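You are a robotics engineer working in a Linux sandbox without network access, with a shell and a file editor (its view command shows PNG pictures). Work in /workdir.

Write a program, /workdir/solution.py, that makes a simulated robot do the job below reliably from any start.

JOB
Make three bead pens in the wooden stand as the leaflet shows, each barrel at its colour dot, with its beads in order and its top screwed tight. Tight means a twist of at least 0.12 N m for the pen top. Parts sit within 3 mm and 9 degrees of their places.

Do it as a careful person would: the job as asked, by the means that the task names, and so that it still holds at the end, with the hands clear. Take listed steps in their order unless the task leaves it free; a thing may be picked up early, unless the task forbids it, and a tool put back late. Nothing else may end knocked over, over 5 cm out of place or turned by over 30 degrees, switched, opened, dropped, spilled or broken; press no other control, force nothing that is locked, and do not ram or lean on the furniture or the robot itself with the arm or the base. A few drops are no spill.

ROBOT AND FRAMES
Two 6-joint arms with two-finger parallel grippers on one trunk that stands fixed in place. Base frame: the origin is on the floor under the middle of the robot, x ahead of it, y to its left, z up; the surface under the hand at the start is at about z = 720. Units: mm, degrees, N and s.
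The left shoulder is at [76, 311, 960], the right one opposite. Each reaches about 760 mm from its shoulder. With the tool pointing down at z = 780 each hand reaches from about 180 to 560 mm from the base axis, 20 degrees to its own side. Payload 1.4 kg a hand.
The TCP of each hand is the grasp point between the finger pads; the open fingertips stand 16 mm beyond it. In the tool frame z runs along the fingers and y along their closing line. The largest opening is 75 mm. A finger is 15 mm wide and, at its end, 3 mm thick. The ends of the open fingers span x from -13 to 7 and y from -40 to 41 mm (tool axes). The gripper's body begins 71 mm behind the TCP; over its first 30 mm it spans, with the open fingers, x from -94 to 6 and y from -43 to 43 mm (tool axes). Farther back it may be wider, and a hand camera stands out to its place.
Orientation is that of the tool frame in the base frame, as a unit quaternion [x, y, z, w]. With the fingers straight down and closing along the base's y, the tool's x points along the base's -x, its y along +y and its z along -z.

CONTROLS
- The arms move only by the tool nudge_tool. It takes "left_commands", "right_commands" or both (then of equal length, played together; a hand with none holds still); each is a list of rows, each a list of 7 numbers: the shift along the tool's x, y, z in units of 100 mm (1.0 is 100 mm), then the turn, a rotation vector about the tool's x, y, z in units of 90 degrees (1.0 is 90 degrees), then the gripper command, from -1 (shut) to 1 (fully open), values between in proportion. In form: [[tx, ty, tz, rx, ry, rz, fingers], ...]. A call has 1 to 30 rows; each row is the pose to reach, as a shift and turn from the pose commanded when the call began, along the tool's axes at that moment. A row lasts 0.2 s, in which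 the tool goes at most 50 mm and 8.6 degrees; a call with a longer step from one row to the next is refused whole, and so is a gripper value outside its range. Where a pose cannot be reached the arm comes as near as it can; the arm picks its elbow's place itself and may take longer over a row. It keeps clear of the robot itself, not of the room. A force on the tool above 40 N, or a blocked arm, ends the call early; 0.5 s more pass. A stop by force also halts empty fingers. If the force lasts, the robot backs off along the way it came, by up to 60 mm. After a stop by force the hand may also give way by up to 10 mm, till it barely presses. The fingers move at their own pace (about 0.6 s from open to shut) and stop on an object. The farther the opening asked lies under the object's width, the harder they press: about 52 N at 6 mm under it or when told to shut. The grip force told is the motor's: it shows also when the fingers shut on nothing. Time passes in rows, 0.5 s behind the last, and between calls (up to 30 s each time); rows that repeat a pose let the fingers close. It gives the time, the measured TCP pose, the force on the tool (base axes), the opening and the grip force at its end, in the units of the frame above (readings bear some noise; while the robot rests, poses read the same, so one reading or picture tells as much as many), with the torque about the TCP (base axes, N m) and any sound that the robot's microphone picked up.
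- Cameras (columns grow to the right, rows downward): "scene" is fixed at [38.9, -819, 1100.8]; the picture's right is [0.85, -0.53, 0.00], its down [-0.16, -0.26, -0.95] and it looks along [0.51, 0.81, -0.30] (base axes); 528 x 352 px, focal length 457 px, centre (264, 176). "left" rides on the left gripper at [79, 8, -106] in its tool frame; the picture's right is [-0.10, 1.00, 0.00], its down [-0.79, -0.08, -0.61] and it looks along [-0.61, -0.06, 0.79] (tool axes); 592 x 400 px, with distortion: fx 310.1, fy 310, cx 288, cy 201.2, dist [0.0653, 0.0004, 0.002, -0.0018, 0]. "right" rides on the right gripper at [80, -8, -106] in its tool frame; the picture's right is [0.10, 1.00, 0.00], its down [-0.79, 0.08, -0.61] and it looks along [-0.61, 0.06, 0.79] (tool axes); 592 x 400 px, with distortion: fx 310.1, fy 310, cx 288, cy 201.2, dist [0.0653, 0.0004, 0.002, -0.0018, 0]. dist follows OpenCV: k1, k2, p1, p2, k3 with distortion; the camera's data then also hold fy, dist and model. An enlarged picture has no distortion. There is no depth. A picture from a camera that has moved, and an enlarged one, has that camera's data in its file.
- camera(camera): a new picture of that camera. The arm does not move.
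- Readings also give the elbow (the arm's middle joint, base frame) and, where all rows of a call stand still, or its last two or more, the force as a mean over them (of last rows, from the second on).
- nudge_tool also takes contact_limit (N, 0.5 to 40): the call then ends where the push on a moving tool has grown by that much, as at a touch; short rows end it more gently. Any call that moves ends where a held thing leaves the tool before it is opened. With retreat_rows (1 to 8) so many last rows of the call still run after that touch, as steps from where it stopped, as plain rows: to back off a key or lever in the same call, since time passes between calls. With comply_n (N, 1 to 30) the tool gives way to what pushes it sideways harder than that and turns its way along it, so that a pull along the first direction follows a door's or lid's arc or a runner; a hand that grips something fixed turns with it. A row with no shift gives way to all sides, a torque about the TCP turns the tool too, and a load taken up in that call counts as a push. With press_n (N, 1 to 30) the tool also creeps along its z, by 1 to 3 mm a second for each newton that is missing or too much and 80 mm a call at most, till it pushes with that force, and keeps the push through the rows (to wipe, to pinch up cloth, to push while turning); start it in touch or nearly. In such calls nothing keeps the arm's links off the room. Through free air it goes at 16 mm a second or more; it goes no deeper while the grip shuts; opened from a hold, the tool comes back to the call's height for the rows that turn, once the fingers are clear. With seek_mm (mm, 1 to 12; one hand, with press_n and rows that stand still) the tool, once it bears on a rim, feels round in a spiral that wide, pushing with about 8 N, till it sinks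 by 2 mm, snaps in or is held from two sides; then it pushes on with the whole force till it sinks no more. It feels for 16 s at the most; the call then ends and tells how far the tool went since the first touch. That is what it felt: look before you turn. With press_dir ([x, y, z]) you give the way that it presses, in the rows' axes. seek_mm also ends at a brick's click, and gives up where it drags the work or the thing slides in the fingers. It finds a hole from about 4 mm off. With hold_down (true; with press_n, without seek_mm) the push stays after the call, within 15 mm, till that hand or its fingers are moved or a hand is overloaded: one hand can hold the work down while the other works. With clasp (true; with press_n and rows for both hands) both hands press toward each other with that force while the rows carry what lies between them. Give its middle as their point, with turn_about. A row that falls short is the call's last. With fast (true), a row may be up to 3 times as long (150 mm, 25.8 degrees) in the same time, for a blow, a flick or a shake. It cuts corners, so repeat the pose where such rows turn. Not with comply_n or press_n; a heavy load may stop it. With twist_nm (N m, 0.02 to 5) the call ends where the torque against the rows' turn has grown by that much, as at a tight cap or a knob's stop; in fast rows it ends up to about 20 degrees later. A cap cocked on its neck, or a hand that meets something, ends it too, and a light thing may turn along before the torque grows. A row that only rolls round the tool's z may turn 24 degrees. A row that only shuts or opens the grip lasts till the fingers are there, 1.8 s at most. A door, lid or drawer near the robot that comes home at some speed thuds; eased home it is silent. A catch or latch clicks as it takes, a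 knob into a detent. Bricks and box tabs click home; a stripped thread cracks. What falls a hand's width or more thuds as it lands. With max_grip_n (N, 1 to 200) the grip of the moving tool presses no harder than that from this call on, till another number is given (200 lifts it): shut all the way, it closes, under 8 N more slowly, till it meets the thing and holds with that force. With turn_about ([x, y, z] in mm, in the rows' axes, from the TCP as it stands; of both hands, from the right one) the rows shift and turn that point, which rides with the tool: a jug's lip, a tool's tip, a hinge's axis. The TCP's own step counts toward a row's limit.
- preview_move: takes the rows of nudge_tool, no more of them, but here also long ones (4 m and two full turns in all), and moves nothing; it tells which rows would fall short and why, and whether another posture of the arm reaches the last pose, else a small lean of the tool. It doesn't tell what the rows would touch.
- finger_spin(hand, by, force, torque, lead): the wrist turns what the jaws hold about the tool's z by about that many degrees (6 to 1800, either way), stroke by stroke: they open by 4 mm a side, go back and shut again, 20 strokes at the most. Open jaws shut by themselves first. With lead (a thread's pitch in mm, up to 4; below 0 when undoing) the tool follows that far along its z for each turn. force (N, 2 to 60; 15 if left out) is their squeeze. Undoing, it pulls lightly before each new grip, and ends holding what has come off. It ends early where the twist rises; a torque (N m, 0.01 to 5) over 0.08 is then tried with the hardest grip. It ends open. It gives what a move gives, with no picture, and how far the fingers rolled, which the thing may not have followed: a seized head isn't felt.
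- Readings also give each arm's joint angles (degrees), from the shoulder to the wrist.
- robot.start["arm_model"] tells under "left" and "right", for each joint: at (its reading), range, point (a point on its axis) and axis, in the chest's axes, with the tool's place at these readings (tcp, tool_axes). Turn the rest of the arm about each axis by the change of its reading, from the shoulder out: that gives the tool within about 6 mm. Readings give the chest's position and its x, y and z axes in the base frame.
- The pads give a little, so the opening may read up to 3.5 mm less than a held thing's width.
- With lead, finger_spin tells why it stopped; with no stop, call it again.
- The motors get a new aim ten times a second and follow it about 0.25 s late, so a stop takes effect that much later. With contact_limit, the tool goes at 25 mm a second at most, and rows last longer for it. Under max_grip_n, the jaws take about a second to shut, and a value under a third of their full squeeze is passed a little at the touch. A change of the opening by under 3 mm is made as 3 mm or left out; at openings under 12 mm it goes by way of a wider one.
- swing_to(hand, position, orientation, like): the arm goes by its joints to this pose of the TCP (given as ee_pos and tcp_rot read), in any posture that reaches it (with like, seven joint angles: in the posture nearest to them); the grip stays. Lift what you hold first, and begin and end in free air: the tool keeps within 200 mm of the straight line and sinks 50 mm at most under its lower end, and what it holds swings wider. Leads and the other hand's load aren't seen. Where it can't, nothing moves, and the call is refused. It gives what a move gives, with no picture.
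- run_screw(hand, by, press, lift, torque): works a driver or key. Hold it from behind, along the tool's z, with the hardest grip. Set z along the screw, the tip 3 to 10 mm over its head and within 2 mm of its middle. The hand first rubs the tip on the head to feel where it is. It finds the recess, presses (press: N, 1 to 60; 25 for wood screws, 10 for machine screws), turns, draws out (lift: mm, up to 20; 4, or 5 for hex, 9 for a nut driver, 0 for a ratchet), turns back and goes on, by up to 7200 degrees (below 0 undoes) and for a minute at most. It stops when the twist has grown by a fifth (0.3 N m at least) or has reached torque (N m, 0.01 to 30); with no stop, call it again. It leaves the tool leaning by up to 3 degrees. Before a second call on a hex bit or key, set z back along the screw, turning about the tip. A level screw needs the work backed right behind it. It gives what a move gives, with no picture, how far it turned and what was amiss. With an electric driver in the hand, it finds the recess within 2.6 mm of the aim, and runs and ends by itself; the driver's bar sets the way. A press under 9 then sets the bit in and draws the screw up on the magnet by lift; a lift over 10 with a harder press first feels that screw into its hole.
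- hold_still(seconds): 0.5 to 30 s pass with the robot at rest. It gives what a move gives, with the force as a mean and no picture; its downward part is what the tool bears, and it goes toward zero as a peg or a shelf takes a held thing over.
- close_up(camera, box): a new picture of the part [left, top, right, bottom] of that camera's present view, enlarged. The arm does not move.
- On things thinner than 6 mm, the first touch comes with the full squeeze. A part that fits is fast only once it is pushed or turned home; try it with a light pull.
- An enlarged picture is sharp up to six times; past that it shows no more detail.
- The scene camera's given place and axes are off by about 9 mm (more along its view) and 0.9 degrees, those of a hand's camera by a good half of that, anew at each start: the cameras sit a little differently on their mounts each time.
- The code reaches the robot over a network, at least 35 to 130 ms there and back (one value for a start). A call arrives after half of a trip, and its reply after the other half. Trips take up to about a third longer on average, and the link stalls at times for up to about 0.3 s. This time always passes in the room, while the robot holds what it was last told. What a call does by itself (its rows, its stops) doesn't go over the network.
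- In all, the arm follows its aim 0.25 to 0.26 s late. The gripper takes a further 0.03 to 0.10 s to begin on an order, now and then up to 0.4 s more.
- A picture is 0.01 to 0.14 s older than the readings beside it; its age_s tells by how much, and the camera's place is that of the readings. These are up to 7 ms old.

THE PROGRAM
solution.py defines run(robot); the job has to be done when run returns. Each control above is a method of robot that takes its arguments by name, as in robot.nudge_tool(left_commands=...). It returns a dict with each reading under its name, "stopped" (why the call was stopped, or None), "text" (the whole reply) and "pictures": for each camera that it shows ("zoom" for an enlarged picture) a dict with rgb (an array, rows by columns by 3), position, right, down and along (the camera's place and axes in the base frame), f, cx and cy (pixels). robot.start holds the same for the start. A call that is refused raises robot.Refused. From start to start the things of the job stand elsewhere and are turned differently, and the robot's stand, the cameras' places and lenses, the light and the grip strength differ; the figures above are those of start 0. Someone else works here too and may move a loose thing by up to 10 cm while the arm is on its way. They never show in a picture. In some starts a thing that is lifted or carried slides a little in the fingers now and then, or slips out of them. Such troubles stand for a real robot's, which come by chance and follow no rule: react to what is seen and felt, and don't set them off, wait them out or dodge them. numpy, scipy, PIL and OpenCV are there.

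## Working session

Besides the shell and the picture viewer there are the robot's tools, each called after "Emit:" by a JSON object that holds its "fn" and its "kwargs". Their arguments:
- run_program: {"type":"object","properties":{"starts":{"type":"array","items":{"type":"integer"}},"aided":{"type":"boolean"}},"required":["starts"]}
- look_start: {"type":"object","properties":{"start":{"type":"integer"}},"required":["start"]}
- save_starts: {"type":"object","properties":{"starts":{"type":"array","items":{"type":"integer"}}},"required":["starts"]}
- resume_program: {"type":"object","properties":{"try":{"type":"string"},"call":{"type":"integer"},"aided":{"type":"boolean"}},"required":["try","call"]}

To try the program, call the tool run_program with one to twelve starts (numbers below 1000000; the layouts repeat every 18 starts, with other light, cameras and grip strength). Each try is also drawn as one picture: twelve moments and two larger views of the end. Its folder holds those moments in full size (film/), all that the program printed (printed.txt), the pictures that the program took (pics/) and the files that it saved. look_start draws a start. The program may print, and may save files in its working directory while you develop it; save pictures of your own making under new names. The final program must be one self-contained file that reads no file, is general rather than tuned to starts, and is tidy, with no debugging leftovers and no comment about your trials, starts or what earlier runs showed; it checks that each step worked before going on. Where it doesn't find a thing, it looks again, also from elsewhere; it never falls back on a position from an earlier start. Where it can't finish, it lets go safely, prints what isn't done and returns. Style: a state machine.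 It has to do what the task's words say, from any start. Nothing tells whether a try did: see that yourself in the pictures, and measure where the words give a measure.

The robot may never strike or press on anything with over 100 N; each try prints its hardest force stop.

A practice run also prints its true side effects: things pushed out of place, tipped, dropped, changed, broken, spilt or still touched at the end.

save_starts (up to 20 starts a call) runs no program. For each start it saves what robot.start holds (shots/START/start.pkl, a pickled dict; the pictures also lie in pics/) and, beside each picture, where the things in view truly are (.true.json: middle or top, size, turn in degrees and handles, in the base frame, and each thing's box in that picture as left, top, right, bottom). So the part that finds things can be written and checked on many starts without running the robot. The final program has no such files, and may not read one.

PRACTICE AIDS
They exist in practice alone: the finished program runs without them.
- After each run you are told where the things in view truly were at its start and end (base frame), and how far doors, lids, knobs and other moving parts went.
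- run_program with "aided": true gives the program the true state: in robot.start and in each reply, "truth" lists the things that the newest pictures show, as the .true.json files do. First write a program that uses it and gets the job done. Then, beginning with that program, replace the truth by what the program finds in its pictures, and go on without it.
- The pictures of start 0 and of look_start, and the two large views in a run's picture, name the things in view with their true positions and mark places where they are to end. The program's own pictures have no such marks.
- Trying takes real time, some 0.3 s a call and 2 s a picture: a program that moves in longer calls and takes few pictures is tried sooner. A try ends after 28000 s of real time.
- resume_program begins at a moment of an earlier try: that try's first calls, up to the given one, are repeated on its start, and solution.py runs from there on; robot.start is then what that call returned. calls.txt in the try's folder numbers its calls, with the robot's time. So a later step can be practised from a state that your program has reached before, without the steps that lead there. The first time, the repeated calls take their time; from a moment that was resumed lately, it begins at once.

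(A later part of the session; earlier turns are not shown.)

```bash
cd /workdir; ls; wc -l src/*; cat src/00_head.py src/05_things.py src/10_arm.py
```

```text
__pycache__
b.sh
dev
mont.py
pics
runs
shots
solution.py
src
start0
    73 src/00_head.py
   107 src/05_things.py
   372 src/10_arm.py
   185 src/20_view.py
   270 src/30_find.py
    81 src/40_calibrate.py
   223 src/50_room.py
   211 src/55_grips.py
   268 src/60_survey.py
   385 src/70_work.py
   162 src/80_job.py
  2337 total
"""Makes three bead pens in the wooden stand, in the order of the leaflet.

Units are mm and degrees, in the robot's base frame.
"""
import itertools
from dataclasses import dataclass, field
from functools import cached_property

import cv2
import numpy as np
from scipy.spatial import cKDTree
from scipy.spatial.transform import Rotation

UP = np.array([0.0, 0.0, 1.0])


class Trouble(Exception):
    """A step did not work; the state machine decides what follows."""


def unit(v):
    return v / np.linalg.norm(v, axis=-1, keepdims=True)


def wrap(angle, period=360.0):
    return (angle + period / 2) % period - period / 2


def heading(v):
    return np.degrees(np.arctan2(v[..., 1], v[..., 0]))


def level(angle):
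    """The level unit vector with this heading."""
    a = np.radians(angle)
    return np.stack([np.cos(a), np.sin(a), np.zeros_like(a)], axis=-1)


def turn(axis, angle):
    """Rotation matrices about one unit axis, for one angle or many."""
    x, y, z = axis
    cross = np.array([[0, -z, y], [z, 0, -x], [-y, x, 0]])
    a = np.radians(np.asarray(angle, float))[..., None, None]
    return np.eye(3) + np.sin(a) * cross + (1 - np.cos(a)) * (cross @ cross)


def spin(rotvec):
    return Rotation.from_rotvec(rotvec, degrees=True).as_matrix()


def rotvec(matrix):
    return Rotation.from_matrix(matrix).as_rotvec(degrees=True)


def frame(axis):
    """The least turn that takes the upright to this axis."""
    hinge = np.cross(UP, axis) + [1e-9, 0, 0]
    return turn(unit(hinge), np.degrees(np.arccos(np.clip(axis[2], -1, 1))))


def circle(radius, z=0.0, count=24, start=0.0):
    return radius * level(start + np.arange(count) * 360 / count) + z * UP


def attitude(yaw, tilt):
    """Tool axes with level jaws and the fingers leaning from straight down toward the heading yaw."""
    return turn(UP, yaw) @ turn((0, -1, 0), tilt) @ np.diag([-1.0, 1.0, -1.0])


def yaw_and_tilt(axes):
    yaw = heading(axes[:, 1]) - 90
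    return wrap(yaw), np.degrees(np.arctan2(axes[:, 2] @ level(yaw), -axes[2, 2]))


# ---------------------------------------------------------------- the things of the job

TABLE_Z = 720.0
MAT_Z = 726.0
BENCH = np.array([[140.0, -640.0], [760.0, 640.0]])


@dataclass(frozen=True)
class Shape:
    """A part with its axis along z: the profile lists (radius, height above its middle)."""
    width: float
    height: float
    profile: tuple
    sides: int = 24

    def hull(self, facing=0.0):
        return np.vstack([circle(r, z, self.sides, facing + 180 / self.sides) for r, z in self.profile])

    @property
    def mouth(self):
        """How far from the middle the bore begins."""
        return self.height / 2 - 0.7


def mirrored(*profile):
    return tuple((r, side * z) for r, z in profile for side in (1, -1))


ROUND = Shape(16.0, 14.0, mirrored((8, 0), (7.7, 2.1), (6.9, 4.0), (5.6, 5.7), (3.9, 7)))
FACETED = Shape(16.0, 14.0, mirrored((9.2, 2.3), (4.8, 7)), 6)
FLAT = Shape(18.0, 8.0, mirrored((9, 1.4), (7.4, 2.9), (4.5, 4)))
CAP = Shape(12.0, 14.0, ((6.1, -7), (6.1, 4.3), (5.5, 5.8), (4.2, 7)), 12)
BORE = 1.9

# Shape and colour (relative to the mat) of each kind of loose part.
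KINDS = {
    "white": (ROUND, (0.98, 1.02, 1.12)),
    "red": (ROUND, (0.80, 0.15, 0.17)),
    "blue": (ROUND, (0.20, 0.39, 0.89)),
    "yellow": (ROUND, (0.98, 0.89, 0.22)),
    "green": (ROUND, (0.29, 0.66, 0.35)),
    "pink": (FACETED, (0.99, 0.62, 0.86)),
    "teal": (FACETED, (0.16, 0.60, 0.65)),
    "purple": (FACETED, (0.52, 0.29, 0.84)),
    "gold": (FLAT, (0.99, 0.90, 0.46)),
    "black": (FLAT, (0.21, 0.21, 0.24)),
    "top": (CAP, (0.85, 0.83, 0.86)),
}

# What goes on each barrel, from the bottom up.
LEAFLET = {
    "pink": ("white", "pink", "gold", "red", "top"),
    "teal": ("blue", "gold", "white", "teal", "top"),
    "purple": ("purple", "yellow", "green", "black", "top"),
}

STAND_TOP_Z = 766.0
SOCKET_FLOOR_Z = 732.0
SOCKET_RADIUS = 5.25
SOCKET_PITCH = 70.0
DOT_FROM_SOCKET = np.array([-27.0, 0.0, -15.0])
BARREL_RADIUS = 5.0
BARREL_LENGTH = 84.0
ROD_RADIUS = 1.5
ROD_LENGTH = 56.0
COLLAR = 4.0
NIB = 14.0

# Corners of what is fixed round the stand: x and y from its middle, z from the floor.
MAT = np.array([[-160, -419, TABLE_Z - 50], [116, 419, MAT_Z]])
TABLE = np.array([[-208, -900, TABLE_Z - 50], [400, 900, TABLE_Z]])
FIXTURES = np.array([
    [[-28, -106, MAT_Z], [28, 106, STAND_TOP_Z]],
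    [[-35, -112, MAT_Z], [35, 112, MAT_Z + 10]],
    [[64, -347, MAT_Z], [96, -193, MAT_Z + 24]],
    [[-90, 480, TABLE_Z], [170, 720, TABLE_Z + 110]],
    [[215, -900, TABLE_Z], [600, 900, TABLE_Z + 380]],
])
RACK = np.array([80.0, -270.0, MAT_Z])
PINS = np.array([(x, y, MAT_Z) for x in (-110, -50, 10) for y in (190, 245, 300)])

# The slab that the arms stand on, with the margin that the robot keeps from it.
PLATE = np.array([[-200, -430, 803], [161, 430, 861]])

# A finger in the tool's frame: the rear corner of its tip, and (z, x of its front edge, thickness) up to its root.
FINGERTIP = np.array([6.0, 1.4, 16.0])
HEEL = FINGERTIP * [1, 0, 1]
TIP_WIDTH = 11.0
FINGER = ((16, -5, 3), (12, -9, 4), (7, -14, 5.5), (0, -21, 7), (-7, -28, 9.5), (-14, -35, 13), (-21, -42, 16.5),
          (-29, -51, 20), (-36, -61, 23), (-44, -78, 27), (-51, -92, 29), (-62, -92, 29))

# How far under its neck a barrel is carried.
BARREL_GRIP = 15.0

# Where between the pads a barrel is held still, and at which tilt and height.
HOLD_POINT = np.array([1.0, 0.0, 12.0])
HOLD_TILT = 71.0
HOLD_Z = 786.0

# How far below a top's middle the fingers reach when they turn it, and how wide they open to go back.
TURN_RISE = 4.0
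TURN_OPENING = 21.0

# The twist that makes a top tight, N m, and the most that a top is turned in one go.
TIGHT = 0.12
MOST_TURN = 2300.0

# ---------------------------------------------------------------- arms

JOINTS = [0, 1, 3, 4, 5, 6]
BACKLASH = np.array([0.15, 0.04, 0.03, 0.03, 0.07, 0.05])
FRICTION_LAG = np.array([0.40, 1.20, 0.70, 0.85, 0.70, 0.70])
PULSE_LIMIT = np.array([0.0, 0.55, 0.45, 0.55, 0.55, 0.55])
FULL_OPENING = 75.0
STRETCHED = 68.0


class Chain:
    """Kinematics of one arm; every method takes one set of joint angles or many."""

    def __init__(self, model, chest, chest_axes):
        self.zero = np.array(model["at"])[JOINTS]
        self.limits = np.array(model["range"])[JOINTS]
        self.points = chest + np.array(model["point"])[JOINTS] @ chest_axes
        self.axes = unit(np.array(model["axis"])[JOINTS] @ chest_axes)
        self.tcp = chest + np.array(model["tcp"]) @ chest_axes
        self.tool = Rotation.from_matrix((np.array(model["tool_axes"]) @ chest_axes).T).as_matrix()
        self.base = self.points[0] * [1, 1, 0]

    def links(self, q):
        rot, shift = np.broadcast_to(np.eye(3), q.shape[:-1] + (3, 3)), 0.0
        axes, points = [], []
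        for j in range(6):
            axes.append(rot @ self.axes[j])
            points.append(rot @ self.points[j] + shift)
            rot = rot @ turn(self.axes[j], q[..., j] - self.zero[j])
            shift = points[j] - rot @ self.points[j]
        return rot @ self.tcp + shift, rot @ self.tool, np.stack(axes, -2), np.stack(points, -2)

    def pose(self, q):
        return self.links(q)[:2]

    def jacobian(self, q, point=np.zeros(3)):
        """Shift (mm) of a point of the tool and turn (degrees) of the tool per degree of each joint."""
        p, rot, axes, points = self.links(q)
        arms = (p + rot @ point)[..., None, :] - points
        return np.concatenate([np.radians(np.cross(axes, arms)), axes], -1).swapaxes(-1, -2)

    def load(self, q):
        """Rough torque of gravity on each joint, N m."""
        p, rot, axes, points = self.links(q)
        masses = [(1, 1.2, points[..., 1:3, :].mean(-2)), (2, 1.0, points[..., 2:4, :].mean(-2)),
                  (3, 0.45, points[..., 4, :]), (5, 1.0, p + rot @ [-35.0, 0.0, -110.0])]
        return sum((np.arange(6) <= last) * (axes * np.cross(at[..., None, :] - points, -UP)).sum(-1) * kg
                   for last, kg, at in masses) * 9.81e-3

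    def solve(self, p, rot):
        """Elbow-up joint angles for tool poses, and by how much they miss."""
        p, rot = np.asarray(p, float), np.asarray(rot, float)
        shape = np.broadcast_shapes(p.shape[:-1], rot.shape[:-2])
        q = np.broadcast_to([0.0, 25.0, 95.0, 30.0, 90.0, 0.0], shape + (6,)).copy()
        q[..., 0] = self.axes[0, 2] * heading(p - 120 * rot[..., 2] - self.base)
        weight = np.array([1, 1, 1, 4, 4, 4.0])
        for _ in range(40):
            at, axes = self.pose(q)
            twist = rotvec((rot @ axes.swapaxes(-1, -2)).reshape(-1, 3, 3)).reshape(shape + (3,))
            miss = np.concatenate([p - at, twist], -1) * weight
            if np.abs(miss).max() < 0.01:
                break
            jac = self.jacobian(q) * weight[:, None]
            normal = jac.swapaxes(-1, -2) @ jac + 0.02 * np.eye(6)
            step = np.linalg.solve(normal, jac.swapaxes(-1, -2) @ miss[..., None])[..., 0]
            step *= 25 / np.maximum(np.abs(step).max(-1, keepdims=True), 25)
            q = np.clip(q + step, self.limits[:, 0], self.limits[:, 1])
        return q, np.linalg.norm(miss, axis=-1)


class Arm:
    """One arm with its gripper, driven joint by joint so that friction and sag can be made up for.

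    q are the joint readings, aim the commanded joint angles, and errors the
    calibrated differences between the readings and the true arm.
    """

    # Joint offsets, joint flex, tool shift, camera shift, camera turn.
    USUAL_ERRORS = np.r_[np.zeros(6), 0, 0.04, 0.04, 0.3, 0.3, 0, np.zeros(9)]
    ERROR_SPREAD = np.r_[[0.7, 0.8, 1.0, 2.0, 2.0, 2.5], [1e-3, 0.05, 0.05, 0.4, 0.6, 1e-3],
                         [0.8] * 3, [6.0] * 3, [0.8] * 3]

    def __init__(self, robot, side):
        self.robot, self.side = robot, side
        self.sign = 1 if side == "left" else -1
        start = robot.start
        self.chain = Chain(start["arm_model"][side], np.array(start["chest position"]),
                           np.array(start["chest axes"]))
        picture = start["pictures"][side]
        self.lens = {key: picture[key] for key in ("f", "cx", "cy")}
        self.frame_size = np.array(picture["rgb"].shape[1::-1])
        self.mount_at = self.chain.tool.T @ (picture["position"] - self.chain.tcp)
        self.mount_axes = self.chain.tool.T @ camera_axes(picture)
        self.white = np.array([205.0, 197.0, 185.0])
        self.errors = self.USUAL_ERRORS.copy()
        self.lag = np.array([-FRICTION_LAG, FRICTION_LAG])
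        self.kick = np.zeros((2, 6))
        self.slack = np.zeros(6)
        self.q = self.chain.zero.copy()
        self.aim = self.q.copy()
        self.in_step = False
        self.read(start)
        self.opening = self.width

    # ---- readings

    def read(self, reply):
        self.reply = reply
        self.width = reply[self.side + "_grip_width"]
        self.squeeze = reply[self.side + "_grip_force"]
        self.force = np.array(reply[self.side + "_force"])
        self.torque = np.array(reply[self.side + "_ft_torque"])
        angles = np.array(reply[self.side + "_joint angles"])[JOINTS]
        axes = Rotation.from_quat(reply[self.side + "_tcp_rot"]).as_matrix()
        self.note(self.fit_joints(angles, np.array(reply[self.side + "_ee_pos"]), axes, 0.04))

    def fit_joints(self, angles, p, axes, angle_noise):
        at, rot = self.chain.pose(angles)
        design = np.vstack([self.chain.jacobian(angles) / 0.06, np.eye(6) / angle_noise])
        miss = np.r_[p - at, rotvec(axes @ rot.T), np.zeros(6)] / 0.06
        return angles + np.linalg.lstsq(design, miss, rcond=None)[0]

    def note(self, q):
        self.slack = np.clip(self.slack + q - self.q, -BACKLASH, BACKLASH)
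        self.q = q

    def bend(self, q, errors=None):
        errors = self.errors if errors is None else errors
        return errors[:6] + errors[6:12] * self.chain.load(q)

    def true_pose(self, q, errors=None):
        errors = self.errors if errors is None else errors
        p, rot = self.chain.pose(q + self.bend(q, errors))
        return p + rot @ errors[12:15], rot

    def camera_pose(self, q, errors=None):
        errors = self.errors if errors is None else errors
        p, rot = self.true_pose(q, errors)
        return p + rot @ (self.mount_at + errors[15:18]), rot @ self.mount_axes @ spin(errors[18:21])

    def pose(self):
        return self.true_pose(self.q - self.slack)

    def locate(self, point):
        p, rot = self.pose()
        return p + rot @ point

    def joints_for(self, p, rot):
        q, miss = self.chain.solve(p - rot @ self.errors[12:15], rot)
        return q - self.bend(q), miss

    # ---- commands

    def rows(self, aims):
        p0, rot0 = self.chain.pose(self.aim)
        p, rot = self.chain.pose(np.asarray(aims))
        jaws = np.full(len(p), np.clip(2 * self.opening / FULL_OPENING - 1, -1, 1))
        return np.c_[(p - p0) @ rot0 / 100, rotvec(rot0.T @ rot) / 90, jaws].tolist()

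    def resync(self):
        """Makes the commanded pose known again, after a call that ended early or fell short."""
        aim = self.q + self.lag.mean(0)
        p, rot = self.chain.pose(aim)
        try:
            self.read(self.robot.swing_to(hand=self.side, position=p.tolist(),
                                          orientation=Rotation.from_matrix(rot).as_quat().tolist(),
                                          like=np.insert(aim, 2, 0).tolist()))
        except self.robot.Refused:
            pass
        self.aim, self.in_step = aim, True

    def play(self, aims, **options):
        """Runs the joint aims as rows; tells whether all of them were reached."""
        if not self.in_step:
            self.resync()
        aims = np.clip(aims, self.chain.limits[:, 0] + 0.2, self.chain.limits[:, 1] - 0.2)
        rows, last = [], self.aim
        for aim in aims:
            (p0, p1), (rot0, rot1) = self.chain.pose(np.array([last, aim]))
            count = int(max(np.linalg.norm(p1 - p0) / 45, np.linalg.norm(rotvec(rot0.T @ rot1)) / 7.8)) + 1
            rows += [last + (aim - last) * k / count for k in range(1, count + 1)]
            last = aim
        for first in range(0, len(rows), 30):
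            batch = rows[first:first + 30]
            reply = self.robot.nudge_tool(**{self.side + "_commands": self.rows(batch)}, **options)
            self.aim = batch[-1]
            self.read(reply)
            if reply["stopped"] or "out of reach" in reply["text"]:
                self.in_step = False
                return False
        return True

    def follow(self, path, opening=None, **options):
        """Follows a joint path, leading each joint by its friction lag; the fingers go to opening first."""
        aims, at, way = [], self.q.copy(), np.zeros(6)
        if opening is not None:
            self.opening, aims = opening, [self.aim] * 2
        for q in path:
            moves = np.abs(q - at) > 0.2
            way = np.where(moves, np.sign(q - at), way)
            at = np.where(moves, q, at)
            aims.append(q + self.lead(way))
        before = self.q
        if not self.play(aims + [aims[-1]] * 2, **options):
            return False
        for j in np.flatnonzero(way):
            if len(path) < 3 or abs(path[-1][j] - path[-3][j]) > 0.3:
                if abs(self.q[j] - before[j]) > 0.3:
                    self.learn(j, way[j], self.aim[j] - self.q[j], 0.4)
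                    self.slack[j] = way[j] * BACKLASH[j]
        return True

    def lead(self, way):
        return self.lag.mean(0) + way * (self.lag[1] - self.lag[0]) / 2

    def learn(self, j, way, lag, rate):
        change = rate * np.clip(lag - self.lag[int(way > 0), j], -0.8, 0.8)
        self.lag[int(way > 0), j] += change
        self.lag[int(way < 0), j] += change / 2
        middle, half = self.lag[:, j].mean(), np.ptp(self.lag[:, j]) / 2
        self.lag[:, j] = middle + np.array([-1, 1]) * np.clip(half, 0.5 * FRICTION_LAG[j], 1.7 * FRICTION_LAG[j])

    def resting_aim(self):
        """The nearest aim at which no joint is about to slip."""
        middle, half = self.lag.mean(0), (self.lag[1] - self.lag[0]) / 2
        return self.q + middle + np.clip(self.aim - self.q - middle, -0.3 * half, 0.3 * half)

    def trim(self, step):
        """Turns joints by small steps: a short pulse makes a stuck joint slip only a little."""
        way, before = np.sign(step), self.q
        side = (way > 0).astype(int), np.arange(6)
        rest, edge = self.resting_aim(), self.q + self.lead(way)
        large = np.abs(step) > PULSE_LIMIT
        small = (way != 0) & ~large
        pulse = rest + (edge + way * self.kick[side] + step - rest) / 0.62
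        held = np.where(large, edge + step - 0.08 * way * FRICTION_LAG, rest)
        after = np.where(large, edge + step - 0.4 * way * FRICTION_LAG, rest + step / 2)
        aims = [held] * (3 * large.any()) + [np.where(small, pulse, held), after, after]
        if not self.play(aims):
            return False
        moved = (self.q - before) * way
        for j in np.flatnonzero(large):
            self.learn(j, way[j], held[j] - self.q[j], 0.5)
        short = np.where(moved < 0.04, 0.18, np.clip(0.6 * (np.abs(step) - moved), -0.25, 0.1))
        self.kick[side] = np.clip(self.kick[side] + small * short, -0.6, 0.8)
        for j in np.flatnonzero((way == 0) & (np.abs(self.q - before) > 0.12)):
            self.lag[:, j] -= np.clip(self.q[j] - before[j], -0.25, 0.25)
        return True

    def settle(self, goal, axes, point=np.zeros(3), way=UP, across=0.6, along=1.0, tries=14):
        """Brings a point of the tool to goal, within one tolerance along way and one across it."""
        scale = np.eye(6) / 2.5
        scale[:3, :3] = np.outer(way, way) / along + (np.eye(3) - np.outer(way, way)) / across
        effort = np.array([5.0, 2.5, 2.5, 0.8, 0.6, 1.0])
        least = np.array([0.25, 0.08, 0.12, 0.04, 0.04, 0.4])
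        for _ in range(tries):
            p, rot = self.pose()
            miss = scale @ np.r_[goal - p - rot @ point, rotvec(axes @ rot.T)]
            rise = miss[:3] @ way
            if max(np.linalg.norm(miss[:3] - rise * way), abs(rise), np.abs(miss[3:]).max() / 1.3) < 1:
                return True
            jac = scale @ self.chain.jacobian(self.q, point)
            free = np.ones(6, bool)
            while True:
                step = np.linalg.solve((jac * free).T @ (jac * free) + np.diag(0.1 * effort ** 2),
                                       (jac * free).T @ miss)
                worth = np.where(free, np.abs(step) / least, np.inf)
                if worth.min() > 1 or free.sum() == 1:
                    break
                free[worth.argmin()] = False
            if not self.trim(step + np.sign(step) * BACKLASH - free * self.slack):
                return False
        return False

    def arc(self, point, q=None):
        """How a point of the tool moves when the shoulder alone lowers it by 1 mm."""
        way = self.chain.jacobian(self.q if q is None else q, point)[:3, 1]
        return way / -way[2]

    def dip(self, depth, point, pace=2.5, again=False):
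        """Lowers a point of the tool by the shoulder alone, so that no other joint slips; tells how far it went."""
        shoulder, height = np.arange(6) == 1, self.locate(point)[2]
        step = shoulder * depth / -self.chain.jacobian(self.q, point)[2, 1]
        edge = np.where(shoulder, self.q + self.lead(np.sign(step)), self.resting_aim())
        if self.q[2] < STRETCHED:
            edge[2] = self.q[2] - 0.25 * np.sign(depth)
        edge = self.aim if again else edge
        shares = np.linspace(0, 1, int(abs(depth) / pace) + 2)[1:]
        self.play([edge + share * step for share in np.r_[shares, 1.0]])
        return height - self.locate(point)[2]

    def hover(self, goal, rot, point, height, across, along=2.5):
        """Brings a point of the tool to where a dip by height will take it to goal."""
        arc = self.arc(point, self.joints_for(goal - rot @ point, rot)[0])
        gate = goal - height * arc
        if np.linalg.norm(self.locate(point) - gate) > 8:
            self.go((gate - rot @ point, *yaw_and_tilt(rot)), pace=6)
        return self.settle(gate, rot, point, unit(arc), across, along)

    def sink(self, depth, point, patience=3):
        """Dips by depth even if the shoulder starts late; tells whether nothing stopped it."""
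        gone = self.dip(depth, point, pace=2.0)
        while gone < depth - 0.8 and patience:
            step = self.dip(3.0, point, again=True)
            gone, patience = gone + step, patience - (step < 1.2)
        return patience > 0

    def touch_down(self, point, z):
        """Sinks a point of the tool to a height, and on from there until something stops it."""
        if self.sink(self.locate(point)[2] - z, point, 2):
            any(self.dip(3.0, point, again=True) < 1.2 for _ in range(4))

    def route(self, stops, pace=25.0):
        """Joint path through (position, yaw, tilt) stops, curving round the arm's base, and its misses."""
        def polar(p, yaw, tilt):
            out = p - self.chain.base
            return np.array([np.hypot(*out[:2]), heading(out), p[2], wrap(yaw - heading(out)), tilt])

        p, rot = self.pose()
        last, knots = polar(p, *yaw_and_tilt(rot)), []
        for stop in stops:
            knot = polar(*stop)
            change = knot - last
            length = np.linalg.norm([change[0], np.radians(change[1]) * knot[0], change[2]])
            count = int(max(length / pace, np.hypot(change[1] + change[3], change[4]) / 5.5)) + 1
            knots += [last + change * k / count for k in range(1, count + 1)]
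            last = knot
        radius, azimuth, z, yaw, tilt = np.array(knots).T
        points = self.chain.base + radius[:, None] * level(azimuth) + z[:, None] * UP
        return self.joints_for(points, attitude(azimuth + yaw, tilt))

    def go(self, *stops, pace=25.0, **options):
        return self.follow(self.route(stops, pace)[0], **options)

    def shift(self, step, pace=10.0):
        p, rot = self.pose()
        return self.go((p + step, *yaw_and_tilt(rot)), pace=pace)

    def pivot(self, centre, point, yaw, tilt, **options):
        """Turns the tool about the upright through centre, where a point of it stays."""
        start = yaw_and_tilt(self.pose()[1])[0]
        sweep = wrap(yaw - start)
        rot = attitude(start + np.linspace(0, sweep, int(abs(sweep) / 7) + 2)[1:], tilt)
        return self.follow(self.joints_for(centre - rot @ point, rot)[0], **options)

    def grip(self, opening, **options):
        self.opening = opening
        return self.play([self.resting_aim()] * 3, **options)

    def twist(self, centre):
        """The torque on the tool about the upright through centre, N m."""
        return self.torque[2] + np.cross(self.pose()[0] - centre, self.force)[2] / 1000

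    # ---- pictures

    def look(self, zoom=1.0, at=None, centre=None):
        """A picture without distortion, enlarged round a point of the room or a pixel of the full view."""
        half = self.frame_size / zoom / 2
        if at is not None:
            p, axes = self.camera_pose(self.q - self.slack)
            local = (at - p) @ axes
            centre = [self.lens["cx"], self.lens["cy"]] + self.lens["f"] * local[:2] / max(local[2], 1.0)
        centre = np.clip(half if centre is None else centre, half, self.frame_size - half)
        box = np.rint(np.r_[centre - half, centre + half]).astype(int).tolist()
        picture = self.robot.close_up(camera=self.side, box=box)["pictures"]["zoom"]
        return View(self, self.q - self.slack, picture)


def camera_axes(picture):
    return Rotation.from_matrix(np.c_[picture["right"], picture["down"], picture["along"]]).as_matrix()
```

```bash
cd /workdir; cat src/50_room.py src/55_grips.py
```

```text
# ---------------------------------------------------------------- the room and ways through it

@dataclass(eq=False)
class Part:
    """A loose bead, top or barrel. Its mark lies rise above its middle; axis is None while unknown."""
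    kind: str
    mark: Mark
    rise: float = 0.0
    axis: np.ndarray = None
    facing: float = 0.0

    @property
    def centre(self):
        return self.mark.at - self.rise * UP

    @property
    def shape(self):
        return KINDS[self.kind][0]

    @property
    def upright(self):
        return self.axis is not None and self.axis[2] > 0.98

    @property
    def rest(self):
        """How far its middle is above what it lies on."""
        if self.axis is None:
            return self.shape.height / 2
        return -(self.shape.hull(self.facing) @ frame(self.axis).T)[:, 2].min()

    def suits(self, yaw):
        """Whether a hand with this heading would close squarely on it."""
        return self.shape is not FACETED or not self.upright or abs(wrap(yaw - self.facing - 30, 60)) < 13


@dataclass(eq=False)
class Pen:
    """A place in the stand and what has been built there."""
    colour: str
    socket: Mark
    seated: bool = False
    layers: int = 0
    tight: bool = False

    @property
    def neck(self):
        return self.socket.at * [1, 1, 0] + (SOCKET_FLOOR_Z + BARREL_LENGTH - COLLAR) * UP

    @property
    def tip(self):
        return self.neck + (COLLAR + ROD_LENGTH) * UP

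    @property
    def waist(self):
        return self.socket.at * [1, 1, 0] + HOLD_Z * UP

    @property
    def crown(self):
        """The middle of its top."""
        return self.filled(4) + (CAP.height / 2 + 0.5) * UP

    @property
    def beads(self):
        return LEAFLET[self.colour][:min(self.layers, 4)]

    def filled(self, count):
        """The point of the rod up to which its first beads reach."""
        return self.neck + (COLLAR + sum(KINDS[kind][0].height for kind in LEAFLET[self.colour][:count])) * UP


def finger_points(opening):
    """Points on the skin of both fingers, in the tool's frame."""
    return np.array([(x, side * (opening / 2 + y), z) for z, front, thickness in FINGER
                     for x in np.linspace(FINGERTIP[0], front, 3 + int(-front / 14))
                     for side in (-1, 1) for y in (0, thickness / 2, thickness)])


def hand_balls():
    """Balls (x, y, z, radius) that fill the gripper's body, its motor and its camera."""
    body = [(x, y, -86, 17) for x in (-8, -32, -56, -80) for y in (-28, 0, 28)]
    motor = [(-44, 0, z, 33) for z in (-120, -140, -160)]
    bracket = [(x, 0, -141 + x / 14, 8) for x in (0, 15, 30, 45, 60)]
    camera = [(x, y, z, 8) for x, z in ((86, -114), (94, -124), (75, -122), (83, -133)) for y in (-13, 0, 13)]
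    return np.array(body + motor + bracket + camera, float)


def body(arm, q, opening, load=()):
    """Centres and radii of balls that stand for an arm at joint angles q, with what it carries."""
    p, rot, axes, joints = arm.chain.links(q)
    fingers = finger_points(opening)
    balls = np.vstack([np.c_[fingers, np.zeros(len(fingers))], hand_balls(), *load])
    share = np.linspace(0, 1, 9)[:, None]
    forearm = joints[..., 2:3, :] * (1 - share) + joints[..., 3:4, :] * share
    wrist = joints[..., 4:5, :] + np.array([[-22], [0], [22]]) * axes[..., 4:5, :]
    link = (wrist[..., :1, :] + joints[..., 3:4, :]) / 2
    centres = np.concatenate([p[..., None, :] + balls[:, :3] @ rot.swapaxes(-1, -2), forearm, link, wrist], -2)
    return centres, np.r_[balls[:, 3], np.full(9, 47.0), np.full(4, 42.0)]


def apart(still, moving):
    """The gap between each ball of the moving body and the still one."""
    (their_centres, their_radii), (centres, radii) = still, moving
    return np.min([cKDTree(their_centres[their_radii == r]).query(centres, distance_upper_bound=150)[0] - r
                   for r in np.unique(their_radii)], 0) - radii


def box_distance(points, low, high):
    out = np.maximum(low - points, points - high)
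    return np.linalg.norm(np.maximum(out, 0), axis=-1) + np.minimum(out.max(-1), 0)


class Room:
    """What is known to stand where, and which poses and paths keep clear of it."""

    def __init__(self, arms):
        self.arms = arms
        self.pens, self.parts, self.barrels = [], [], []
        self.origin, self.axes = np.array([520.0, 0.0, 0.0]), np.eye(3)

    def other(self, arm):
        return self.arms[arm is self.arms[0]]

    def align(self):
        """Takes the board's place from the sockets."""
        at = np.array(sorted((pen.socket.at for pen in self.pens), key=lambda p: p[1]))
        self.origin, self.axes = at.mean(0) * [1, 1, 0], turn(UP, heading(at[-1] - at[0]) - 90)

    def on_board(self, points):
        return self.origin + np.asarray(points, float) @ self.axes.T

    def local(self, points):
        return (points - self.origin) @ self.axes

    def off_mat(self, points):
        """How far points are outside the mat's edge; below zero within."""
        return box_distance(self.local(points)[..., :2], *MAT[:, :2])

    def floor(self, points):
        return np.where(self.off_mat(points) < 0, MAT_Z, TABLE_Z)

    def gaps(self, points, ignore=()):
        """The distance of points from the nearest thing on the table."""
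        posts = [(part.centre, 0, 9.5) for part in self.parts if part not in ignore]
        for barrel in self.barrels:
            if barrel not in ignore:
                posts += [(barrel.mark.at - 75 * UP, 75, 5), (barrel.mark.at, COLLAR + ROD_LENGTH, 2)]
        for pen in self.pens:
            if pen.seated and pen not in ignore:
                posts += [(pen.neck - 50 * UP, 50, 5), (pen.neck + 10 * UP, 54, 9.5 if pen.layers else 2)]
        posts += [(pin, 4, 1.5) for pin in self.on_board(PINS)]
        local = self.local(points)
        gaps = box_distance(points, *PLATE)
        for low, high in FIXTURES:
            gaps = np.minimum(gaps, box_distance(local, low, high))
        for foot, height, radius in posts:
            gaps = np.minimum(gaps, box_distance(points, foot, foot + height * UP) - radius)
        return gaps

    def clearance(self, arm, q, opening, ignore=(), load=(), hands_gap=20.0):
        """How far an arm at q keeps from everything; fingertips count as 6 mm off the mat when on it."""
        centres, radii = body(arm, q, opening, load)
        local = self.local(centres)
        floor = np.minimum(box_distance(local, *MAT), box_distance(local, *TABLE)) + 6 * (radii == 0)
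        other = self.other(arm)
        gaps = np.minimum(self.gaps(centres, ignore), floor) - radii
        if np.isfinite(hands_gap):
            gaps = np.minimum(gaps, apart(body(other, other.q, other.width), (centres, radii)) - hands_gap)
        return gaps.min(-1)

    @staticmethod
    def postures(arm, p, rot):
        """Joint angles for tool poses, and a cost that is endless out of reach and grows near limits."""
        q, miss = arm.joints_for(p, rot)
        limits = arm.chain.limits + np.outer(np.arange(6) == 2, [16, -18])
        room = np.minimum(q - limits[:, 0], limits[:, 1] - q).min(-1)
        return q, np.where((miss < 0.5) & (room > 4), np.maximum(1 - room / 24, 0) ** 2 * 3, np.inf)

    def way_to(self, arm, p, yaw, tilt, ignore=(), load=(), hands_gap=20.0):
        """A joint path to a pose: the lowest that keeps clear, or else the one that keeps clearest."""
        here, axes = arm.pose()
        ends = [(here, *yaw_and_tilt(axes)), (p, yaw, tilt)]
        best = None
        for height, back in [(0, 0)] + list(itertools.product((810, 870, 930, 980), (0, 50, 110))):
            stops = []
            for at, its_yaw, its_tilt in ends:
                if at[2] < height - 10:
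                    top = at * [1, 1, 0] + height * UP - back * unit((at - arm.chain.base) * [1, 1, 0])
                    stops.append((top, its_yaw, its_tilt))
            if height and not stops:
                continue
            path, miss = arm.route(stops + ends[1:])
            if miss.max() > 1 or path[:, 2].max() > 160:
                continue
            whole = np.vstack([arm.q, path])
            gaps = self.clearance(arm, whole, max(arm.width, arm.opening), ignore, load, hands_gap)
            steps = np.linalg.norm(np.diff(arm.chain.pose(whole)[0], axis=0), axis=1)
            gone = np.r_[0, np.cumsum(steps)]
            need = np.minimum(28, np.minimum(gaps[0] + 0.2 * gone, gaps[-1] + 0.2 * (gone[-1] - gone)) - 4)
            spare = (gaps - need).min()
            if spare >= 0:
                return path
            if gaps[1:-1].min(initial=99) > 4 and (best is None or spare > best[0]):
                best = spare, path
        if best is None:
            raise Trouble("no clear way for the %s arm" % arm.side)
        return best[1]

    def viewpoints(self, arm, target, yaw, tilt, distance, ignore=(), sway=(40, 20, 70)):
        """Tool poses (position, yaw, tilt) that show the target, those nearest to the wish first."""
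        steps = np.array(list(itertools.product(*(np.linspace(-1, 1, n) for n in (9, 7, 5)))))
        yaws, tilts, distances = (steps * sway + [yaw, tilt, distance]).T
        rot = attitude(yaws, tilts)
        eye = target - distances[:, None] * (rot @ arm.mount_axes @ unit(np.array([0, -0.33, 1])))
        p = eye - rot @ arm.mount_at
        q, cost = self.postures(arm, p, rot)
        cost = cost + (steps ** 2) @ [3, 1.5, 1]
        if any(isinstance(thing, Pen) for thing in ignore):
            cost[np.abs(unit((eye - target) * [1, 1, 0]) @ self.axes[:, 0]) < 0.24] += 4
        for k in np.argsort(cost)[:np.isfinite(cost).sum()]:
            sight = target + np.linspace(25, distances[k], 40)[:, None] * unit(eye[k] - target)
            if self.gaps(sight, ignore).min() > 4 and self.clearance(arm, q[k], arm.opening) > 25:
                yield p[k], yaws[k], tilts[k]

# ---------------------------------------------------------------- choosing how to hold things

# The cost of putting a part down once more on its way.
DETOUR = 25.0


@dataclass
class Grip:
    """A way to take a part: the tool's pose on it, and the tilt and heading at which it is let go."""
    arm: Arm
    p: np.ndarray
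    yaw: float
    tilt: float
    cost: float
    last_tilt: float = 0.0
    last_yaw: float = 0.0
    direct: bool = True

    @property
    def rot(self):
        return attitude(self.yaw, self.tilt)


def jaws_for(shape):
    return shape.width + 10


def pinch_points(rise, tilts):
    """For each tilt the point between the pads, rise above their lowest corner, that is safest to aim at."""
    sin, cos = np.sin(np.radians(tilts)), np.cos(np.radians(tilts))
    inset = np.minimum(1.5 + (rise - 1.5 * (sin + cos)) / (2 * np.maximum(sin, 0.01)), 6.0)
    depth = (rise - (inset - TIP_WIDTH * (sin < 0)) * sin) / cos
    return HEEL - np.stack([inset, 0 * inset, depth], -1)


def pinch_poses(room, part, yaws, tilts):
    """Where the TCP goes to pinch a part low down, and how deep in the pads the part then sits."""
    rot, shifts = attitude(yaws, tilts), np.array([0, -3, -6, 3, 6])[:, None]
    p = part.centre - (rot @ pinch_points(part.rest, tilts)[..., None])[..., 0] + shifts[..., None] * level(yaws)
    tips = p[..., None, :] + finger_points(jaws_for(part.shape))[:58] @ rot.swapaxes(-1, -2)
    p[..., 2] += np.maximum((np.where(room.off_mat(tips) < 2, MAT_Z, TABLE_Z) - tips[..., 2]).max(-1), 0)
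    inset, _, depth = np.moveaxis(HEEL - np.einsum("kni,nij->knj", part.centre - p, rot), -1, 0)
    depth = np.minimum.reduce([depth, inset, (TIP_WIDTH - inset + depth) / np.sqrt(2)])
    best = (np.minimum(depth, 4) - 0.2 * np.abs(shifts)).argmax(0), np.arange(len(yaws))
    return p[best], depth[best] + 4 * (part.shape is CAP and part.upright)


def grips(room, arm, part, tilts, yaws=None):
    """The ways in which an arm can take a part, with their costs."""
    azimuth = heading(part.centre - arm.chain.base)
    if yaws is None and part.shape is FACETED:
        yaws = (part.facing + 30 + np.add.outer(np.arange(0, 360, 60), [-7, 0, 7])).ravel()
    elif yaws is None:
        yaws = azimuth + np.arange(-110, 111, 10)
    yaws, tilts = (grid.ravel() for grid in np.meshgrid(yaws, tilts))
    p, depth = pinch_poses(room, part, yaws, tilts)
    q, cost = room.postures(arm, np.array([p, p + 45 * UP]), attitude(yaws, tilts))
    cost = cost.mean(0) + (wrap(yaws - azimuth) / 50) ** 2 + np.where(depth > 1, np.maximum(3.2 - depth, 0) * 4, np.inf)
    usable = np.flatnonzero(np.isfinite(cost))
    if len(usable) == 0:
        return []
    gaps = room.clearance(arm, q[:, usable], jaws_for(part.shape), [part], hands_gap=-np.inf).min(0)
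    return [Grip(arm, p[k], yaws[k], tilts[k], cost[k] + max(6 - gap, 0) ** 2 / 3, tilts[k])
            for k, gap in zip(usable, gaps) if gap > 0]


def stretch(q):
    """A cost for postures in which the arm is too straight to be moved finely."""
    return (np.maximum(STRETCHED - q[..., 2], 0) / 12) ** 2


def threading_yaws(room, arm, pen, tilts):
    """For each tilt the best heading of an arm at a pen's rod, and its cost."""
    swings = np.arange(-40, 41, 10)
    yaws = heading(pen.tip - arm.chain.base) + swings
    rot = attitude(*np.meshgrid(yaws, tilts))
    p = pen.tip + np.array([35, -8])[:, None, None, None] * UP - rot @ [2, 0, 12]
    q, cost = room.postures(arm, p, rot)
    cost = cost.max(0) + stretch(q[1]) + ((swings + 10 * arm.sign) / 25) ** 2
    return {tilt: (yaws[row.argmin()], row.min()) for tilt, row in zip(tilts, cost)}


def best_grip(room, part, pen):
    """The best way to take an upright part and bring it to a pen with the same hand, or None."""
    tilts, found = np.arange(0, 46, 5), []
    for arm in room.arms:
        at_rod = threading_yaws(room, arm, pen, tilts)
        for grip in grips(room, arm, part, tilts):
            grip.cost += at_rod[grip.tilt][1] + ((grip.tilt - 20) / 20) ** 2
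            found.append(grip)
    return min((grip for grip in found if np.isfinite(grip.cost)), key=lambda grip: grip.cost, default=None)


def moving_grip(room, part):
    """The best way to take a part that is to be put down elsewhere and, if it can be, stood up; or None."""
    found, tilts = [], np.arange(-35, 51, 5)
    if part.axis[2] < -0.9:
        ways = [(None, 70.0)]
    elif part.upright:
        ways = [(None, 0.0)]
    else:
        ends = [part.axis] if part.shape is CAP else [part.axis, -part.axis]
        ways = [([heading(sense * end)], sense * np.degrees(np.arccos(end[2]))) for end in ends for sense in (1, -1)]
    for arm, (yaws, slope) in itertools.product(room.arms, ways):
        for grip in grips(room, arm, part, tilts, yaws):
            grip.last_tilt, grip.direct = np.clip(grip.tilt + slope, -25, 50), False
            short = abs(grip.tilt + slope - grip.last_tilt) / (24 if part.shape is CAP else 16)
            if short > 1:
                grip.last_tilt, grip.cost = grip.tilt, grip.cost + 40
            else:
                grip.cost += 5 * short ** 2
            grip.cost += DETOUR + ((grip.tilt - 15) / 30) ** 2 + ((grip.last_tilt - 15) / 25) ** 2
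            found.append(grip)
    return min(found, key=lambda grip: grip.cost, default=None)


def plan_grip(room, part, pen):
    """How to take a bead or top: straight to a pen if that goes well, or else to move it first; or None."""
    grip = part.upright and best_grip(room, part, pen)
    return grip if grip and grip.cost < DETOUR else moving_grip(room, part)


def free_spot(room, held, pen):
    """A place on the mat and a heading for putting a held part down, from where it can best go on to a pen."""
    arm, found = held.arm, []
    spots = room.on_board([(x, y, MAT_Z) for x in range(-135, 96, 23) for y in range(-180, 391, 30)])
    spots = spots[room.gaps(spots + 7 * UP) > 24]
    swings = np.arange(-90, 91, 15)
    yaws = heading(spots - arm.chain.base)[:, None] + swings
    rot = attitude(yaws, held.last_tilt)
    p = spots[:, None] + 8 * UP - rot @ held.centre
    q, cost = room.postures(arm, np.array([p, p + 45 * UP]), rot)
    cost = cost.sum(0) + stretch(q[0]) + np.linalg.norm(spots - pen.socket.at, axis=1)[:, None] / 100 + (swings / 60) ** 2
    while np.isfinite(cost).any() and len(found) < 20:
        row, column = at = np.unravel_index(cost.argmin(), cost.shape)
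        if room.clearance(arm, q[0][at], 30, hands_gap=-np.inf) > 4.5:
            axis = rot[at] @ held.axis
            stands = axis[2] > 0.85 or (axis[2] < -0.85 and held.part.shape is not CAP)
            grip = plan_grip(room, Part(held.part.kind, Mark(spots[row] + 7 * UP, 1), 0, UP if stands else axis), pen)
            found.append((cost[at] + (grip.cost if grip else 200), spots[row], yaws[at]))
            if grip and grip.cost < 4:
                break
            cost[np.outer(np.linalg.norm(spots - spots[row], axis=1) < 70, np.abs(swings - swings[column]) < 35)] = np.inf
        cost[at] = np.inf
    if not found:
        raise Trouble("no place to put the %s part down" % held.part.kind)
    dbg('  spots', len(found), min(f[0] for f in found))
    return min(found, key=lambda choice: choice[0])[1:]


def barrel_grip(room, barrel, pen):
    """The best way to take an upright barrel under its neck and bring it to its socket, or None."""
    found, tilts = [], np.arange(35, 61, 5)
    for arm in room.arms:
        ends = []
        for neck, rise in ((barrel.mark.at, 0), (pen.neck, 15)):
            p, swings = neck - (BARREL_GRIP - rise) * UP, np.arange(-40, 41, 10)
            yaws = heading(p - arm.chain.base) + swings
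            q, cost = room.postures(arm, np.array([p, p + 45 * UP])[:, None, None], attitude(*np.meshgrid(yaws, tilts)))
            gaps = room.clearance(arm, q[0], 32, [barrel], hands_gap=-np.inf)
            ends.append((yaws, cost.sum(0) + stretch(q[0]) + np.maximum(14 - gaps, 0) + (swings / 25) ** 2))
        for row, tilt in enumerate(tilts):
            cost = sum(cost[row].min() for _, cost in ends) + abs(tilt - 48) / 10
            yaw, last_yaw = (yaws[cost[row].argmin()] for yaws, cost in ends)
            found.append(Grip(arm, barrel.mark.at - BARREL_GRIP * UP, yaw, tilt, cost, tilt, last_yaw))
    return min((grip for grip in found if np.isfinite(grip.cost)), key=lambda grip: grip.cost, default=None)


@dataclass
class Stance:
    """How one hand holds a barrel still while the other turns the top from one heading to another."""
    holder: Arm
    yaw: float
    turner: Arm
    tilt: float
    first: float
    last: float

    @property
    def point(self):
        return pinch_points(TURN_RISE, self.tilt)


def stances(room, pen):
    """The ways to screw a pen's top, the best first."""
    found = []
    for holder in room.arms:
        turner = room.other(holder)
        yaws = -holder.sign * np.arange(-30, 101, 10.0)
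        rot = attitude(yaws, HOLD_TILT)
        q, cost = room.postures(holder, pen.waist - rot @ HOLD_POINT, rot)
        gaps = room.clearance(holder, q, 24, [pen], hands_gap=-np.inf)
        cost = cost + stretch(q) + np.where(gaps > 3, np.maximum(8 - gaps, 0), np.inf)
        sweep, tilts = np.arange(-130, 131, 10.0), np.arange(0, 61, 5.0)
        rot = attitude(*np.meshgrid(sweep, tilts))
        reach = (rot @ pinch_points(TURN_RISE, tilts)[:, None, :, None])[..., 0]
        turning, strain = room.postures(turner, pen.crown - reach, rot)
        strain += stretch(turning) + np.maximum(14 - room.clearance(turner, turning, 22, [pen], hands_gap=-np.inf), 0)
        usable = strain < 12
        for k in np.flatnonzero(np.isfinite(cost)):
            gaps = np.full(strain.shape, -np.inf)
            gaps[usable] = apart(body(holder, q[k], 10), body(turner, turning[usable], 22)).min(-1)
            costs = strain + (np.maximum(12 - gaps, 0) / 3) ** 2 + cost[k] + tilts[:, None] / 30
            for count in range(4, 11):
                total = np.lib.stride_tricks.sliding_window_view(costs, count, 1).max(-1) - 4 * np.log((count - 1) / 9)
                row, column = np.unravel_index(total.argmin(), total.shape)
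                found.append((total[row, column], Stance(holder, yaws[k], turner, tilts[row],
                                                         sweep[column + count - 1], sweep[column])))
    dbg('merit', min(m for m, _ in found))
    return [stance for total, stance in sorted(found, key=lambda pair: pair[0]) if total < 30]
```

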